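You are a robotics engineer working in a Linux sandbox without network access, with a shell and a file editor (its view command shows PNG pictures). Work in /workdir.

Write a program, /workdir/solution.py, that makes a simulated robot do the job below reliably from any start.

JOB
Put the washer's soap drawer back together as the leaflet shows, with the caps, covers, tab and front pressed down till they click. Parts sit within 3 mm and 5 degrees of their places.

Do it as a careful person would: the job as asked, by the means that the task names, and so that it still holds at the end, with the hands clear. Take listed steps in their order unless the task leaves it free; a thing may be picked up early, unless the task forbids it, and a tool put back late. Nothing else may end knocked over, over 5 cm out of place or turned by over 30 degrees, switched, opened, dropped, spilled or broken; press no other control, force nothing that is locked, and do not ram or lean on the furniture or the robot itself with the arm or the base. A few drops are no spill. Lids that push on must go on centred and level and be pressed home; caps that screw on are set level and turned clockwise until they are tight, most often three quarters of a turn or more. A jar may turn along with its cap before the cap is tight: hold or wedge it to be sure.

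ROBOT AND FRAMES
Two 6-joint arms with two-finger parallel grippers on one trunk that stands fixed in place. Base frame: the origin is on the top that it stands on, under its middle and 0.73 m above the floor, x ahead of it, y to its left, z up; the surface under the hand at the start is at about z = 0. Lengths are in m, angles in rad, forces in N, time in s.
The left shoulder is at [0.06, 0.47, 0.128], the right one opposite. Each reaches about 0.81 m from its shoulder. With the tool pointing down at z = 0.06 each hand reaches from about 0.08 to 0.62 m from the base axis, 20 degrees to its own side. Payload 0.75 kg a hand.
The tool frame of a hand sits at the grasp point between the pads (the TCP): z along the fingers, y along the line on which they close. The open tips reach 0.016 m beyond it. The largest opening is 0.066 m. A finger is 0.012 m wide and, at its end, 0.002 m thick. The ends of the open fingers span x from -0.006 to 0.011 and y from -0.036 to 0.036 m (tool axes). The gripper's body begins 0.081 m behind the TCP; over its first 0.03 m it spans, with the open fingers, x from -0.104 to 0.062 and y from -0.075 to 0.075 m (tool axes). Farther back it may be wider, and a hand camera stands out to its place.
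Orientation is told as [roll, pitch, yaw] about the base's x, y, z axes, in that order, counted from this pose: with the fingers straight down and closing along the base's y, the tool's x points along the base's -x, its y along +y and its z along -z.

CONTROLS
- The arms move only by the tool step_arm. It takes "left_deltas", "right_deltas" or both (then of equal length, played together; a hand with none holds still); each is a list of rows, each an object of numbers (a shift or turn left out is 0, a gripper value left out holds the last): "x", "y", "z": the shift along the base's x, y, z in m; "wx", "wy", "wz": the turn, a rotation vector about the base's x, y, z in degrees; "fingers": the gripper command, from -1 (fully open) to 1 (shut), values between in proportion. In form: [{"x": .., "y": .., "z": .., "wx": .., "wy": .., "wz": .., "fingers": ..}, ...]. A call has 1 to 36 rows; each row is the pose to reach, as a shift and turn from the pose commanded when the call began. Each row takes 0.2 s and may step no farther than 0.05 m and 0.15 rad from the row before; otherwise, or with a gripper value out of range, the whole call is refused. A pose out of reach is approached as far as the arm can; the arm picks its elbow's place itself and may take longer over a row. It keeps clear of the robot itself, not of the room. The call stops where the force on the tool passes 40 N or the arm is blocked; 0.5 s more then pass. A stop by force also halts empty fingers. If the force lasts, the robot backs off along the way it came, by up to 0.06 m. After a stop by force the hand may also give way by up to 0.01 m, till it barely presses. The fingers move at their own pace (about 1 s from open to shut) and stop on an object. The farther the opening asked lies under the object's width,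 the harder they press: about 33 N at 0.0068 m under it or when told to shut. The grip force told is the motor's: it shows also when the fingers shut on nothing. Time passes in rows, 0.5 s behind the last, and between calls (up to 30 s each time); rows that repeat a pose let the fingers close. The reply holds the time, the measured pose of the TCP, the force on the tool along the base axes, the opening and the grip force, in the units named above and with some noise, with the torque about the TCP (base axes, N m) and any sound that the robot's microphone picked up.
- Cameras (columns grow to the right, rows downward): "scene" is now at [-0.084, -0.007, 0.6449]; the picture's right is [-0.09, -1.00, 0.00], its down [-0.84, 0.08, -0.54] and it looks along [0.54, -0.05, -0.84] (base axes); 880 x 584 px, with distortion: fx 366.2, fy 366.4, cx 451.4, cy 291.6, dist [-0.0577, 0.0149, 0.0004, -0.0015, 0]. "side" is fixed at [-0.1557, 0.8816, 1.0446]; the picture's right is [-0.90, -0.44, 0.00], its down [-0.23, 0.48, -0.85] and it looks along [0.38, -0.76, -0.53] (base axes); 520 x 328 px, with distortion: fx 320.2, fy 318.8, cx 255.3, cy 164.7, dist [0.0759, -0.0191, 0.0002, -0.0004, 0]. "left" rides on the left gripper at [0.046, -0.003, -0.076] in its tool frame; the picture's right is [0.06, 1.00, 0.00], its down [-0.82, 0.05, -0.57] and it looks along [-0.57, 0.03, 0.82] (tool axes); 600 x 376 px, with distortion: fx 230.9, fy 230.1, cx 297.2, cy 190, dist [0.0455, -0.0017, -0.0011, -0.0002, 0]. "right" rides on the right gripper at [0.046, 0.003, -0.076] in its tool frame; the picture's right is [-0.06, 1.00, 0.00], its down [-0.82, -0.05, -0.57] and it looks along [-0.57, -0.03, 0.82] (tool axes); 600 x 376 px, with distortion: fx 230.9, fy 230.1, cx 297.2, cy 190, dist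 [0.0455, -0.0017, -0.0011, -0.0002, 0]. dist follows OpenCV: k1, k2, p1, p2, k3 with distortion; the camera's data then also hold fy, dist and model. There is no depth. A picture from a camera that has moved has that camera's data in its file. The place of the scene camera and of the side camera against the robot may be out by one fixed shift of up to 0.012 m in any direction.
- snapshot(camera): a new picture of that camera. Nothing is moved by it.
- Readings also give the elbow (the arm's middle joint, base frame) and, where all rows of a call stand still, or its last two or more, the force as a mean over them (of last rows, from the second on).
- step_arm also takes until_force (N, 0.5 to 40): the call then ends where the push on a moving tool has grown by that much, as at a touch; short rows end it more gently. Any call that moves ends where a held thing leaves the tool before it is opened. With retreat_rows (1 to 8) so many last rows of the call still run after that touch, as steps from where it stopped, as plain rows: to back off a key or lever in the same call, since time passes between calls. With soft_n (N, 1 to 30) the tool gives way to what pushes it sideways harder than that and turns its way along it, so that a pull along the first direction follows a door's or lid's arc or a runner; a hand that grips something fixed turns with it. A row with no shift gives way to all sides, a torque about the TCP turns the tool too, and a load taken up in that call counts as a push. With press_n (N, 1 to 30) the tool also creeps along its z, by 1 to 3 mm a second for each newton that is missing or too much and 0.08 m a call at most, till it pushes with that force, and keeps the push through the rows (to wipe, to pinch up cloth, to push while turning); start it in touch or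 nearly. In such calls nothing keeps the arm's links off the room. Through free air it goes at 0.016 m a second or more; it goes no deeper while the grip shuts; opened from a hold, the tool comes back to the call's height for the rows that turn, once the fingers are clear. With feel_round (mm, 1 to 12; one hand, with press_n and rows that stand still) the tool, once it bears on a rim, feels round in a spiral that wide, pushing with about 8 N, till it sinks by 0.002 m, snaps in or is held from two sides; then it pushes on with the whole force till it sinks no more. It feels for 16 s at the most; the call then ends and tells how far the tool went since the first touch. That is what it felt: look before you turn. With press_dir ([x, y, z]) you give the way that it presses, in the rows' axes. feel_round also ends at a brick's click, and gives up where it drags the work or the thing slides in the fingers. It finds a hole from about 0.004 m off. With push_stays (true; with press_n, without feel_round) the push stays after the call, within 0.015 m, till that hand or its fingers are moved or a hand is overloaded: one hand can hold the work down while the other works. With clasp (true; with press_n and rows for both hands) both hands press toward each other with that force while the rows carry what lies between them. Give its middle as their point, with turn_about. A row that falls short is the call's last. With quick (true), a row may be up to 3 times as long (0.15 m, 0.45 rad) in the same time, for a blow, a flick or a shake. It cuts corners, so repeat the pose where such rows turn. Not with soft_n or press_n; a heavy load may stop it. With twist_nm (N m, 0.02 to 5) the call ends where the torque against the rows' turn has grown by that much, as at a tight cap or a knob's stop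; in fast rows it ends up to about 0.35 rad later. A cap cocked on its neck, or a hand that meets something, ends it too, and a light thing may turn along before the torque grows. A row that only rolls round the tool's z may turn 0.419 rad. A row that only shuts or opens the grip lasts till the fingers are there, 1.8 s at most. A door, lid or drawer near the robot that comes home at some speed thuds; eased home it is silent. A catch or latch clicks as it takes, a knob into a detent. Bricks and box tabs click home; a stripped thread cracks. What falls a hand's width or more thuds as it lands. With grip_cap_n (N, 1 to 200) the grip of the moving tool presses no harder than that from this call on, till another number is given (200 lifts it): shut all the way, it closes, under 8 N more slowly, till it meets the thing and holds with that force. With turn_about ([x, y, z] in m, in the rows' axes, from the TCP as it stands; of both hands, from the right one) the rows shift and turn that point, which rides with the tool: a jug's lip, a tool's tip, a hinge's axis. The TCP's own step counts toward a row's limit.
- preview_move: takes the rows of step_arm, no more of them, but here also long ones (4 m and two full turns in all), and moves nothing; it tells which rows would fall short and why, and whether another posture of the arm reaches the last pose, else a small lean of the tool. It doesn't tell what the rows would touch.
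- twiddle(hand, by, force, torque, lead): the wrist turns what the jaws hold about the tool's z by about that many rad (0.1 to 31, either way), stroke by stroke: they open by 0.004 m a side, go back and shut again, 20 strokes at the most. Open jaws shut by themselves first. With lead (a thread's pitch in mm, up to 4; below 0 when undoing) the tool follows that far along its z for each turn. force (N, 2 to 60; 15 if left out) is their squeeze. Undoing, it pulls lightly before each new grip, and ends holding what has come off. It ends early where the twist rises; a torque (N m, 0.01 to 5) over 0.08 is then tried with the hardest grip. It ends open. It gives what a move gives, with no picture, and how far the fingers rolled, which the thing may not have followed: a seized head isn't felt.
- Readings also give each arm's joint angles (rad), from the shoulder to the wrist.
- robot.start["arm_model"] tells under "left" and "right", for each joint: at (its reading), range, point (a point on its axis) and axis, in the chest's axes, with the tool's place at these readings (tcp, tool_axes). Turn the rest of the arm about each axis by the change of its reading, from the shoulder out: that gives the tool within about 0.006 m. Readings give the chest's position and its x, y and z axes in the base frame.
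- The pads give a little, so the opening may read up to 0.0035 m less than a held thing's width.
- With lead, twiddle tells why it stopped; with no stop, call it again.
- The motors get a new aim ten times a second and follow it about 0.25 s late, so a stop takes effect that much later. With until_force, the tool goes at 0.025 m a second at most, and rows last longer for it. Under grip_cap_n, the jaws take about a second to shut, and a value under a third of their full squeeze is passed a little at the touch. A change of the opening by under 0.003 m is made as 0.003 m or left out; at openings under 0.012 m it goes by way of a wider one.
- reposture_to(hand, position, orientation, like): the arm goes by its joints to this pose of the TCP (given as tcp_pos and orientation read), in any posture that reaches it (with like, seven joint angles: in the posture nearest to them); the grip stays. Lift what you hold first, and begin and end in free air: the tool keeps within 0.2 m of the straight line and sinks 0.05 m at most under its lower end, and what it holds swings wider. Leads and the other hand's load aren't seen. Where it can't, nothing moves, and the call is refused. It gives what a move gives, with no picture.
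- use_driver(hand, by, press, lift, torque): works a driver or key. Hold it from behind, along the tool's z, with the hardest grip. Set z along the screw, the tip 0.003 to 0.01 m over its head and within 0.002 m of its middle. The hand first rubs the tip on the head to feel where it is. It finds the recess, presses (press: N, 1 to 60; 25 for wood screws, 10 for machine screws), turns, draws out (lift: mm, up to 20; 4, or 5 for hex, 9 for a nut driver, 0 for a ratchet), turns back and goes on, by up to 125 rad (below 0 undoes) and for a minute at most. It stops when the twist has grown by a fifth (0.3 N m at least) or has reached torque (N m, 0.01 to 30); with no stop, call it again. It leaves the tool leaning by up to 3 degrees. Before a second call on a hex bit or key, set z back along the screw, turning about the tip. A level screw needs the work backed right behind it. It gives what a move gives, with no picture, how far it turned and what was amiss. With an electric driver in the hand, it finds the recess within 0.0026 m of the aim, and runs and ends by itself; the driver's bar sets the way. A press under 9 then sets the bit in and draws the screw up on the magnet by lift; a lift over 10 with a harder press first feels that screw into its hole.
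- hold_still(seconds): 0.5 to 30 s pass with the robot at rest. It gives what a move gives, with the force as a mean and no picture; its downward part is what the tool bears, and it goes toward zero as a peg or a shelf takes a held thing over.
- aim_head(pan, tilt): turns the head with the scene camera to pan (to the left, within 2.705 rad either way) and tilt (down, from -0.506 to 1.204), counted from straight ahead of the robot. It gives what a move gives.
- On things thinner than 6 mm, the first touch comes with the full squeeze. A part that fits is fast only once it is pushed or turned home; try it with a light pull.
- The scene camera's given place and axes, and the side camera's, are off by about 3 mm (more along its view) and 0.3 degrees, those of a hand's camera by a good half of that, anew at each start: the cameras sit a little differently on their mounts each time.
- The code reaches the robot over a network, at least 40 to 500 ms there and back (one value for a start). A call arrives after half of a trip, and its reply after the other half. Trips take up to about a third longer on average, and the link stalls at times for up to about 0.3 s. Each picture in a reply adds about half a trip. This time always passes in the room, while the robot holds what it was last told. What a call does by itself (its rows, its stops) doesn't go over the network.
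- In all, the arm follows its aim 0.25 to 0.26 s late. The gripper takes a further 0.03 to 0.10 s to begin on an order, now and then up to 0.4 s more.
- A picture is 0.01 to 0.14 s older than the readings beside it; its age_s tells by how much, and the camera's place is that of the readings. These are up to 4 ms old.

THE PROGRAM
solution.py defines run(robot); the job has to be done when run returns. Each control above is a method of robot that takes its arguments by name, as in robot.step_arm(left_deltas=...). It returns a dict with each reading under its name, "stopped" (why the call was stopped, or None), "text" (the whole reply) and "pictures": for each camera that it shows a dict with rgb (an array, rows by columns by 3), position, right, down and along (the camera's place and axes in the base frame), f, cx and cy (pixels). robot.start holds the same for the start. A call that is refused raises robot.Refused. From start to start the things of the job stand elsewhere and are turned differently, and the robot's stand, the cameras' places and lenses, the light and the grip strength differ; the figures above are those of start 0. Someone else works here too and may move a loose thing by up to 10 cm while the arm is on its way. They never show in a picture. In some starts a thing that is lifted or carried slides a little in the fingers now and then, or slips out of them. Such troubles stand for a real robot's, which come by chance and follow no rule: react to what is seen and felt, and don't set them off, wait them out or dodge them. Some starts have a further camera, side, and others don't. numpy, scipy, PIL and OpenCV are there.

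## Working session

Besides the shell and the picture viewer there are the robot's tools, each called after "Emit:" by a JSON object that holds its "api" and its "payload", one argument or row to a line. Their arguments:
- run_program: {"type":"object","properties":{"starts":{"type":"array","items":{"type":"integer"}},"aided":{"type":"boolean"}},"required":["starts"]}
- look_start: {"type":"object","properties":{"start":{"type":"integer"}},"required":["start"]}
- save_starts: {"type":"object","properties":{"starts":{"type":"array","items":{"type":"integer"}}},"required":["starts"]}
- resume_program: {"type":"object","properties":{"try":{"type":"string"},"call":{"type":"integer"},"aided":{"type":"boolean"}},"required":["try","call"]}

Start 0 reads:
t: 0.0
left_tcp_pos: [0.3447, 0.0758, 0.2213]
left_orientation: [0.019, 0.014, -0.005]
left_contact_force: [0.6, 0.0, 0.0]
left_ft_torque: [0.01, -0.01, 0.0]
left_gripper_width: 0.0659
left_gripper_force: 0.1
left_joint angles: [0.946, 0.503, 0.0, 0.871, 0.002, 1.791, 0.939]
left_elbow: [0.175, 0.3111, 0.362]
right_tcp_pos: [0.3529, -0.2226, 0.2232]
right_orientation: [-0.012, 0.016, 0.005]
right_contact_force: [0.1, -0.6, 0.1]
right_ft_torque: [-0.02, -0.01, -0.02]
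right_gripper_width: 0.0659
right_gripper_force: 0.0
right_joint angles: [0.702, 0.094, 0.0, 1.471, 0.002, 1.597, 0.695]
right_elbow: [0.127, -0.4137, 0.421]
chest position: [0.0001, 0.0, 0.1281]
chest axes: [[1.0, 0.0, 0.0], [0.0, 1.0, 0.0], [0.0, 0.0, 1.0]]
head pan, tilt: [-0.093, 0.998]
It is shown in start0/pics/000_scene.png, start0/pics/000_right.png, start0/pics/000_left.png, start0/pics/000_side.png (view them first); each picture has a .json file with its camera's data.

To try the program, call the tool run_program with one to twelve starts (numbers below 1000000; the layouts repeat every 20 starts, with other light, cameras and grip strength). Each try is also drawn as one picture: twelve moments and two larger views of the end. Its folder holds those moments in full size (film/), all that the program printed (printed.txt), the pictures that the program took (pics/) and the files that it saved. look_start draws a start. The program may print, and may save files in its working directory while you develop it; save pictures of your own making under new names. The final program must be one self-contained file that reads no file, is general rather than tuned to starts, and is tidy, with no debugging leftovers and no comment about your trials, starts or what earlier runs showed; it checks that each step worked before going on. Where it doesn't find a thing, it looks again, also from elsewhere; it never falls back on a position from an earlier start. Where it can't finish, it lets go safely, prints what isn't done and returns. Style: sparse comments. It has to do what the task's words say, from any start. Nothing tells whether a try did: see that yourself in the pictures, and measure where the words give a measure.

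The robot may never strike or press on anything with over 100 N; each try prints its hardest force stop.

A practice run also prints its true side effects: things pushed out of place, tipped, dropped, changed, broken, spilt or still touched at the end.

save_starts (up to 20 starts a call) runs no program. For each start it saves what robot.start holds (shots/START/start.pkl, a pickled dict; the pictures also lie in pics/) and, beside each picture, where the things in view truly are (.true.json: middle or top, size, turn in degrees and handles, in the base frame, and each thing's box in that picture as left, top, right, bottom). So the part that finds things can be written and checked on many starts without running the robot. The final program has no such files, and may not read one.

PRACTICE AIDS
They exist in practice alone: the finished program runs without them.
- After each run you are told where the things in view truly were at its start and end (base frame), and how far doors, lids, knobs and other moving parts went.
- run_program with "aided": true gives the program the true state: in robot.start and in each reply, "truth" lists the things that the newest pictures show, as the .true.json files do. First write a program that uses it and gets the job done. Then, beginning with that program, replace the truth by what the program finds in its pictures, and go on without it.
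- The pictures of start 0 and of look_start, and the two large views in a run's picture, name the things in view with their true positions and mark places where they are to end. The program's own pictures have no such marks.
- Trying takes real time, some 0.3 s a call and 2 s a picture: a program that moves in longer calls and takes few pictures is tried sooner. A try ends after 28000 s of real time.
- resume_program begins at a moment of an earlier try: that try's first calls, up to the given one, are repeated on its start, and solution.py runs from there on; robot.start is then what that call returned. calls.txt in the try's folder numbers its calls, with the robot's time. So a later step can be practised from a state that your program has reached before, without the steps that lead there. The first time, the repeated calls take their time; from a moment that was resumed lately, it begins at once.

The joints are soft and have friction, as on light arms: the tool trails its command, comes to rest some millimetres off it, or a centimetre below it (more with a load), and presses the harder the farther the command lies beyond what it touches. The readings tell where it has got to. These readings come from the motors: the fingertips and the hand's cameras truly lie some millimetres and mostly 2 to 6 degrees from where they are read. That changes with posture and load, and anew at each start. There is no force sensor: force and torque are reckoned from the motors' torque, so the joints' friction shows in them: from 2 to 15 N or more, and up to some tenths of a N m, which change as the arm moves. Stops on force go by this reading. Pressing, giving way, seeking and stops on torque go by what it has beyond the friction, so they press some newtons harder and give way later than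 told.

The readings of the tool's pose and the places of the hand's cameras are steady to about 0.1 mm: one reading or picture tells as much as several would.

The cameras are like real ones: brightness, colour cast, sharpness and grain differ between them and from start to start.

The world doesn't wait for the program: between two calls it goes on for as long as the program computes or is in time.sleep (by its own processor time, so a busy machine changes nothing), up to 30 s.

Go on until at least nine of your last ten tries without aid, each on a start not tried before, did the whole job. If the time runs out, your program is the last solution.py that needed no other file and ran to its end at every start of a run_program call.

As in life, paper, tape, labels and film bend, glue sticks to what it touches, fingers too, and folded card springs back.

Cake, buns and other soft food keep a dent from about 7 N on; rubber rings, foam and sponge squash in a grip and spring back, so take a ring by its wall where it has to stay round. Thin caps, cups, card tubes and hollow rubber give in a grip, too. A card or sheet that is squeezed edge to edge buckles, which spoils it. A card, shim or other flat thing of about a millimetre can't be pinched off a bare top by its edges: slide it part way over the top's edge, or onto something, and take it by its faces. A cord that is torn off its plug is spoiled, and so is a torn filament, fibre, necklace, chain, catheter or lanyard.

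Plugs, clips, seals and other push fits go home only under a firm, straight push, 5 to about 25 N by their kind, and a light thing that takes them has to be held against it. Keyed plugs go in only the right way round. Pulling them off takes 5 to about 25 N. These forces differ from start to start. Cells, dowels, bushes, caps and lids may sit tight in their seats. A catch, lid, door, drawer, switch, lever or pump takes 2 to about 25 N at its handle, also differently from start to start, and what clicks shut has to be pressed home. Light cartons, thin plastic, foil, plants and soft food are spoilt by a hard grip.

```bash
cd /workdir; ls -laR . | head -50; for f in start0/pics/*.json; do echo $f; cat $f; echo; done; nproc; free -g
```

```text
.:
total 16
drwxr-xr-x  4 agent agent 4096 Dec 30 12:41 .
drwxr-xr-x 22 root  root  4096 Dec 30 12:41 ..
drwxr-xr-x  2 agent agent 4096 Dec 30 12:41 pics
drwxr-xr-x  3 agent agent 4096 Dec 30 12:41 start0

./pics:
total 8
drwxr-xr-x 2 agent agent 4096 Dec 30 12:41 .
drwxr-xr-x 4 agent agent 4096 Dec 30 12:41 ..

./start0:
total 12
drwxr-xr-x 3 agent agent 4096 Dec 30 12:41 .
drwxr-xr-x 4 agent agent 4096 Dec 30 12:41 ..
drwxr-xr-x 2 agent agent 4096 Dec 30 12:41 pics

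./start0/pics:
total 1764
drwxr-xr-x 2 agent agent   4096 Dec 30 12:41 .
drwxr-xr-x 3 agent agent   4096 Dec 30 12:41 ..
-rw-r--r-- 1 agent agent    277 Jan  1  1970 000_left.json
-rw-r--r-- 1 agent agent 357352 Jan  1  1970 000_left.png
-rw-r--r-- 1 agent agent    281 Jan  1  1970 000_right.json
-rw-r--r-- 1 agent agent 328666 Jan  1  1970 000_right.png
-rw-r--r-- 1 agent agent    276 Jan  1  1970 000_scene.json
-rw-r--r-- 1 agent agent 777950 Jan  1  1970 000_scene.png
-rw-r--r-- 1 agent agent    279 Jan  1  1970 000_side.json
-rw-r--r-- 1 agent agent 311132 Jan  1  1970 000_side.png
start0/pics/000_left.json
{"position": [0.2994, 0.0725, 0.2971], "right": [-0.0544, 0.9982, 0.0218], "down": [0.8258, 0.0327, 0.5629], "along": [0.5612, 0.0486, -0.8262], "f": 230.9, "cx": 297.2, "cy": 190.0, "fy": 230.1, "dist": [0.0455, -0.0017, -0.0011, -0.0002, 0], "model": "radial", "age_s": 0.03}
start0/pics/000_right.json
{"position": [0.3073, -0.2195, 0.3012], "right": [0.0541, 0.9984, -0.0114], "down": [0.8268, -0.0383, 0.5611], "along": [0.5598, -0.0399, -0.8277], "f": 230.9, "cx": 297.2, "cy": 190.0, "fy": 230.1, "dist": [0.0455, -0.0017, -0.0011, -0.0002, 0], "model": "radial", "age_s": 0.036}
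start0/pics/000_scene.json
{"position": [-0.084, -0.007, 0.6449], "right": [-0.0926, -0.9957, 0.0], "down": [-0.8365, 0.0778, -0.5424], "along": [0.54, -0.0502, -0.8401], "f": 366.2, "cx": 451.4, "cy": 291.6, "fy": 366.4, "dist": [-0.0577, 0.0149, 0.0004, -0.0015, 0], "model": "radial", "age_s": 0.044}
start0/pics/000_side.json
{"position": [-0.1557, 0.8816, 1.0446], "right": [-0.8968, -0.4425, 0.0], "down": [-0.2346, 0.4754, -0.8479], "along": [0.3752, -0.7604, -0.5301], "f": 320.2, "cx": 255.3, "cy": 164.7, "fy": 318.8, "dist": [0.0759, -0.0191, 0.0002, -0.0004, 0], "model": "radial", "age_s": 0.031}
2
               total        used        free      shared  buff/cache   available
Mem:               3           0           3           0           0           3
Swap:              0           0           0
```

View /workdir/start0/pics/000_scene.png

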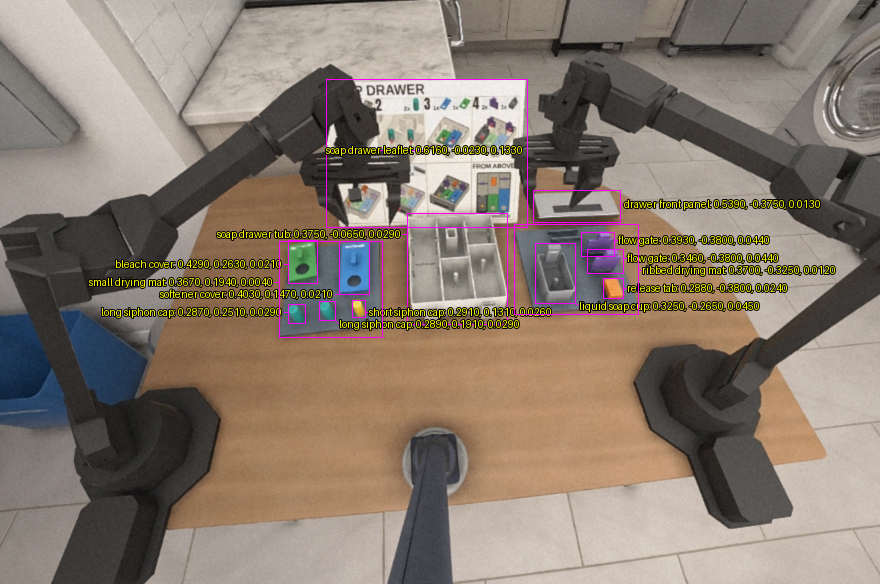

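View /workdir/start0/pics/000_right.png

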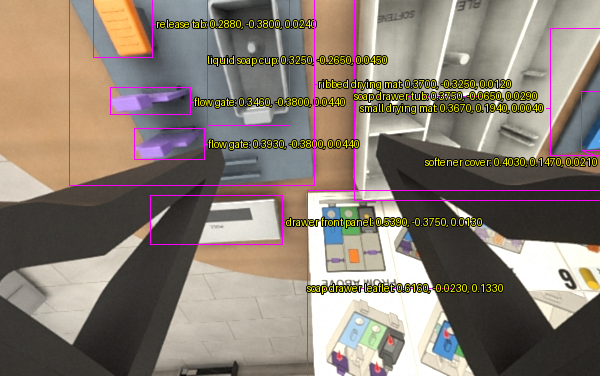

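View /workdir/start0/pics/000_left.png

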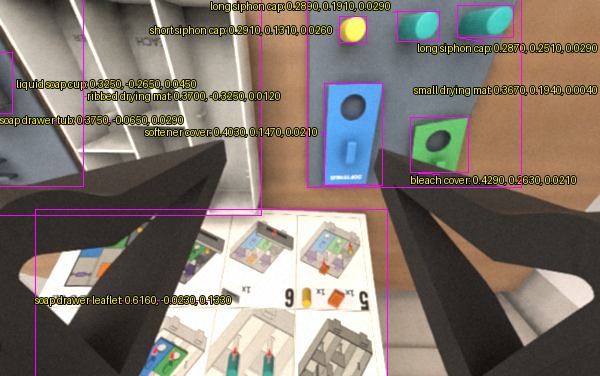

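View /workdir/start0/pics/000_side.png

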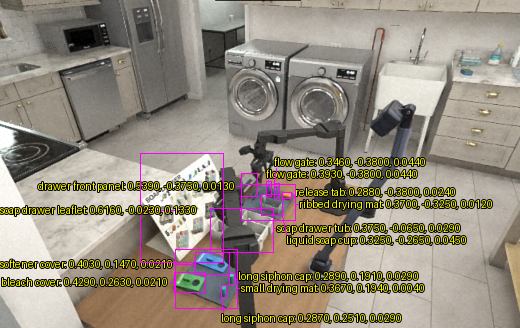

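Emit:
{"api": "save_starts", "payload": {
  "starts": [0,1,2,3,4,5,6,7,8,9,10,11,12,13,14,15,16,17,18,19]
}}

```text
shots/0: start.pkl, pics/000_scene.true.json, pics/000_right.true.json, pics/000_left.true.json, pics/000_side.true.json
shots/1: start.pkl, pics/000_scene.true.json, pics/000_right.true.json, pics/000_left.true.json, pics/000_side.true.json
shots/2: start.pkl, pics/000_scene.true.json, pics/000_right.true.json, pics/000_left.true.json, pics/000_side.true.json
shots/3: start.pkl, pics/000_scene.true.json, pics/000_right.true.json, pics/000_left.true.json, pics/000_side.true.json
shots/4: start.pkl, pics/000_scene.true.json, pics/000_right.true.json, pics/000_left.true.json, pics/000_side.true.json
shots/5: start.pkl, pics/000_scene.true.json, pics/000_right.true.json, pics/000_left.true.json, pics/000_side.true.json
shots/6: start.pkl, pics/000_scene.true.json, pics/000_right.true.json, pics/000_left.true.json, pics/000_side.true.json
shots/7: start.pkl, pics/000_scene.true.json, pics/000_right.true.json, pics/000_left.true.json, pics/000_side.true.json
shots/8: start.pkl, pics/000_scene.true.json, pics/000_right.true.json, pics/000_left.true.json, pics/000_side.true.json
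shots/9: start.pkl, pics/000_scene.true.json, pics/000_right.true.json, pics/000_left.true.json, pics/000_side.true.json
shots/10: start.pkl, pics/000_scene.true.json, pics/000_right.true.json, pics/000_left.true.json, pics/000_side.true.json
shots/11: start.pkl, pics/000_scene.true.json, pics/000_right.true.json, pics/000_left.true.json, pics/000_side.true.json
shots/12: start.pkl, pics/000_scene.true.json, pics/000_right.true.json, pics/000_left.true.json, pics/000_side.true.json
shots/13: start.pkl, pics/000_scene.true.json, pics/000_right.true.json, pics/000_left.true.json, pics/000_side.true.json
shots/14: start.pkl, pics/000_scene.true.json, pics/000_right.true.json, pics/000_left.true.json, pics/000_side.true.json
shots/15: start.pkl, pics/000_scene.true.json, pics/000_right.true.json, pics/000_left.true.json, pics/000_side.true.json
shots/16: start.pkl, pics/000_scene.true.json, pics/000_right.true.json, pics/000_left.true.json, pics/000_side.true.json
shots/17: start.pkl, pics/000_scene.true.json, pics/000_right.true.json, pics/000_left.true.json, pics/000_side.true.json
shots/18: start.pkl, pics/000_scene.true.json, pics/000_right.true.json, pics/000_left.true.json, pics/000_side.true.json
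shots/19: start.pkl, pics/000_scene.true.json, pics/000_right.true.json, pics/000_left.true.json, pics/000_side.true.json
```

```bash
cd /workdir; ls -R shots/0; cat shots/0/pics/000_scene.true.json; python3 -c "
import pickle
d=pickle.load(open('shots/0/start.pkl','rb'))
for k,v in d.items():
    if k=='pictures': print(k,{c:list(p.keys()) for c,p in v.items()})
    else: print(k,v)
"; python3 -V; pip list 2>/dev/null
```

```text
shots/0:
pics
start.pkl

shots/0/pics:
000_left.json
000_left.png
000_left.true.json
000_right.json
000_right.png
000_right.true.json
000_scene.json
000_scene.png
000_scene.true.json
000_side.json
000_side.png
000_side.true.json
{"time_s": 0.0, "things": [{"name": "soap drawer tub", "centre": [0.375, -0.065, 0.029], "size": [0.184, 0.232, 0.058], "yaw": -90.0, "tilt": 0, "foot_top_z": [0.0, 0.058], "box": [407, 213, 507, 324]}, {"name": "flow gate", "centre": [0.393, -0.38, 0.044], "size": [0.056, 0.012, 0.072], "yaw": -90.0, "tilt": 3, "foot_top_z": [0.008, 0.08], "box": [581, 232, 614, 256]}, {"name": "flow gate", "centre": [0.346, -0.38, 0.044], "size": [0.056, 0.012, 0.072], "yaw": -90.0, "tilt": 3, "foot_top_z": [0.008, 0.08], "box": [587, 249, 623, 273]}, {"name": "liquid soap cup", "centre": [0.325, -0.265, 0.045], "size": [0.056, 0.095, 0.074], "yaw": -90.0, "tilt": 0, "foot_top_z": [0.008, 0.082], "box": [535, 243, 575, 303]}, {"name": "long siphon cap", "centre": [0.287, 0.251, 0.029], "size": [0.02, 0.02, 0.042], "yaw": -88.0, "tilt": 0, "foot_top_z": [0.008, 0.05], "box": [288, 304, 305, 323]}, {"name": "bleach cover", "centre": [0.429, 0.263, 0.021], "size": [0.059, 0.1, 0.026], "yaw": -80.0, "tilt": 0, "foot_top_z": [0.008, 0.034], "box": [288, 240, 317, 283]}, {"name": "long siphon cap", "centre": [0.289, 0.191, 0.029], "size":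 [0.02, 0.02, 0.042], "yaw": -88.0, "tilt": 0, "foot_top_z": [0.008, 0.05], "box": [319, 301, 335, 320]}, {"name": "softener cover", "centre": [0.403, 0.147, 0.021], "size": [0.059, 0.13, 0.026], "yaw": -88.0, "tilt": 0, "foot_top_z": [0.008, 0.034], "box": [339, 241, 369, 294]}, {"name": "short siphon cap", "centre": [0.291, 0.131, 0.026], "size": [0.018, 0.018, 0.036], "yaw": -88.0, "tilt": 0, "foot_top_z": [0.008, 0.044], "box": [352, 300, 365, 317]}, {"name": "release tab", "centre": [0.288, -0.38, 0.024], "size": [0.028, 0.042, 0.028], "yaw": -90.0, "tilt": 0, "foot_top_z": [0.01, 0.038], "box": [603, 278, 623, 298]}, {"name": "drawer front panel", "centre": [0.539, -0.375, 0.013], "size": [0.2, 0.025, 0.082], "yaw": -91.0, "tilt": 90, "foot_top_z": [0.0, 0.025], "box": [533, 190, 620, 222]}, {"name": "ribbed drying mat", "centre": [0.37, -0.325, 0.012], "size": [0.22, 0.22, 0.024], "yaw": -90.0, "tilt": 0, "foot_top_z": [0.0, 0.024], "box": [514, 224, 638, 314]}, {"name": "small drying mat", "centre": [0.367, 0.194, 0.004], "size": [0.2, 0.22, 0.008], "yaw": -88.0, "tilt": 0, "foot_top_z": [0.0, 0.008], "box": [279, 241, 382, 337]}, {"name": "soap drawer leaflet", "centre": [0.616, -0.023, 0.133], "size": [0.42, 0.193, 0.265], "yaw": -93.0, "tilt": 0, "foot_top_z": [0.0, 0.265], "box": [326, 79, 527, 227]}]}stopped None
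text t: 0.0
left_tcp_pos: [0.3447, 0.0758, 0.2213]
left_orientation: [0.019, 0.014, -0.005]
left_contact_force: [0.6, 0.0, 0.0]
left_ft_torque: [0.01, -0.01, 0.0]
left_gripper_width: 0.0659
left_gripper_force: 0.1
left_joint angles: [0.946, 0.503, 0.0, 0.871, 0.002, 1.791, 0.939]
left_elbow: [0.175, 0.3111, 0.362]
right_tcp_pos: [0.3529, -0.2226, 0.2232]
right_orientation: [-0.012, 0.016, 0.005]
right_contact_force: [0.1, -0.6, 0.1]
right_ft_torque: [-0.02, -0.01, -0.02]
right_gripper_width: 0.0659
right_gripper_force: 0.0
right_joint angles: [0.702, 0.094, 0.0, 1.471, 0.002, 1.597, 0.695]
right_elbow: [0.127, -0.4137, 0.421]
chest position: [0.0001, 0.0, 0.1281]
chest axes: [[1.0, 0.0, 0.0], [0.0, 1.0, 0.0], [0.0, 0.0, 1.0]]
head pan, tilt: [-0.093, 0.998]
t 0.0
left_tcp_pos [0.3447, 0.0758, 0.2213]
left_orientation [0.019, 0.014, -0.005]
left_contact_force [0.6, 0.0, 0.0]
left_ft_torque [0.01, -0.01, 0.0]
left_gripper_width 0.0659
left_gripper_force 0.1
left_joint angles [0.946, 0.503, 0.0, 0.871, 0.002, 1.791, 0.939]
left_elbow [0.175, 0.3111, 0.362]
right_tcp_pos [0.3529, -0.2226, 0.2232]
right_orientation [-0.012, 0.016, 0.005]
right_contact_force [0.1, -0.6, 0.1]
right_ft_torque [-0.02, -0.01, -0.02]
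right_gripper_width 0.0659
right_gripper_force 0.0
right_joint angles [0.702, 0.094, 0.0, 1.471, 0.002, 1.597, 0.695]
right_elbow [0.127, -0.4137, 0.421]
chest position [0.0001, 0.0, 0.1281]
chest axes [[1.0, 0.0, 0.0], [0.0, 1.0, 0.0], [0.0, 0.0, 1.0]]
head pan, tilt [-0.093, 0.998]
pictures {'scene': ['position', 'right', 'down', 'along', 'f', 'cx', 'cy', 'fy', 'dist', 'model', 'age_s', 'rgb'], 'right': ['position', 'right', 'down', 'along', 'f', 'cx', 'cy', 'fy', 'dist', 'model', 'age_s', 'rgb'], 'left': ['position', 'right', 'down', 'along', 'f', 'cx', 'cy', 'fy', 'dist', 'model', 'age_s', 'rgb'], 'side': ['position', 'right', 'down', 'along', 'f', 'cx', 'cy', 'fy', 'dist', 'model', 'age_s', 'rgb']}
arm_model {'left': {'at': [0.94544, 0.50213, 0.00017, 0.87179, 0.00087, 1.79141, 0.93934], 'range': [[-3.05433, 3.05433], [-1.81514, 1.22173], [0.0, 0.0], [0.03491, 3.10669], [-3.05433, 3.05433], [-1.8326, 2.19911], [-3.05433, 3.05433]], 'point': [[0.06, 0.47, -0.048], [0.06, 0.47, 0.0], [0.06, 0.47, 0.0], [0.1751, 0.3106, 0.2343], [0.2899, 0.1516, 0.2735], [0.3473, 0.0721, 0.293], [0.3458, 0.0741, 0.1883]], 'axis': [[0.0, 0.0, -1.0], [0.8107, 0.5854, 0.0], [0.0, 0.0, 0.0], [0.8107, 0.5854, 0.0], [-0.5741, 0.7951, -0.1956], [0.8108, 0.5853, -0.0009], [0.0147, -0.0188, 0.9997]], 'slides': [False, False, False, False, False, False, False], 'tcp': [0.3445, 0.0758, 0.0933], 'tool_axes': [[-0.9999, 0.0053, 0.014], [0.0056, 0.9998, 0.0187], [-0.0139, 0.0188, -0.9997]]}, 'right': {'at': [0.7011, 0.09407, 0.0, 1.47079, 0.00105, 1.59767, 0.69499], 'range': [[-3.05433, 3.05433], [-1.81514, 1.22173], [0.0, 0.0], [0.03491, 3.10669], [-3.05433, 3.05433], [-1.8326, 2.19911], [-3.05433, 3.05433]], 'point': [[0.06, -0.47, -0.048], [0.06, -0.47, 0.0], [0.06, -0.47, 0.0], [0.1268, -0.4136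, 0.2931], [0.2796, -0.2846, 0.2943], [0.3561, -0.2201, 0.2949], [0.3543, -0.2214, 0.1902]], 'axis': [[0.0, 0.0, 1.0], [-0.6451, 0.7641, 0.0], [0.0, 0.0, 0.0], [-0.6451, 0.7641, 0.0], [0.7641, 0.6451, 0.006], [-0.6451, 0.7641, 0.0011], [-0.0166, -0.0126, -0.9998]], 'slides': [False, False, False, False, False, False, False], 'tcp': [0.3528, -0.2226, 0.0952], 'tool_axes': [[-0.9999, -0.0052, 0.0159], [-0.0054, 0.9999, -0.0125], [-0.0158, -0.0126, -0.9998]]}}
Python 3.13.15
```

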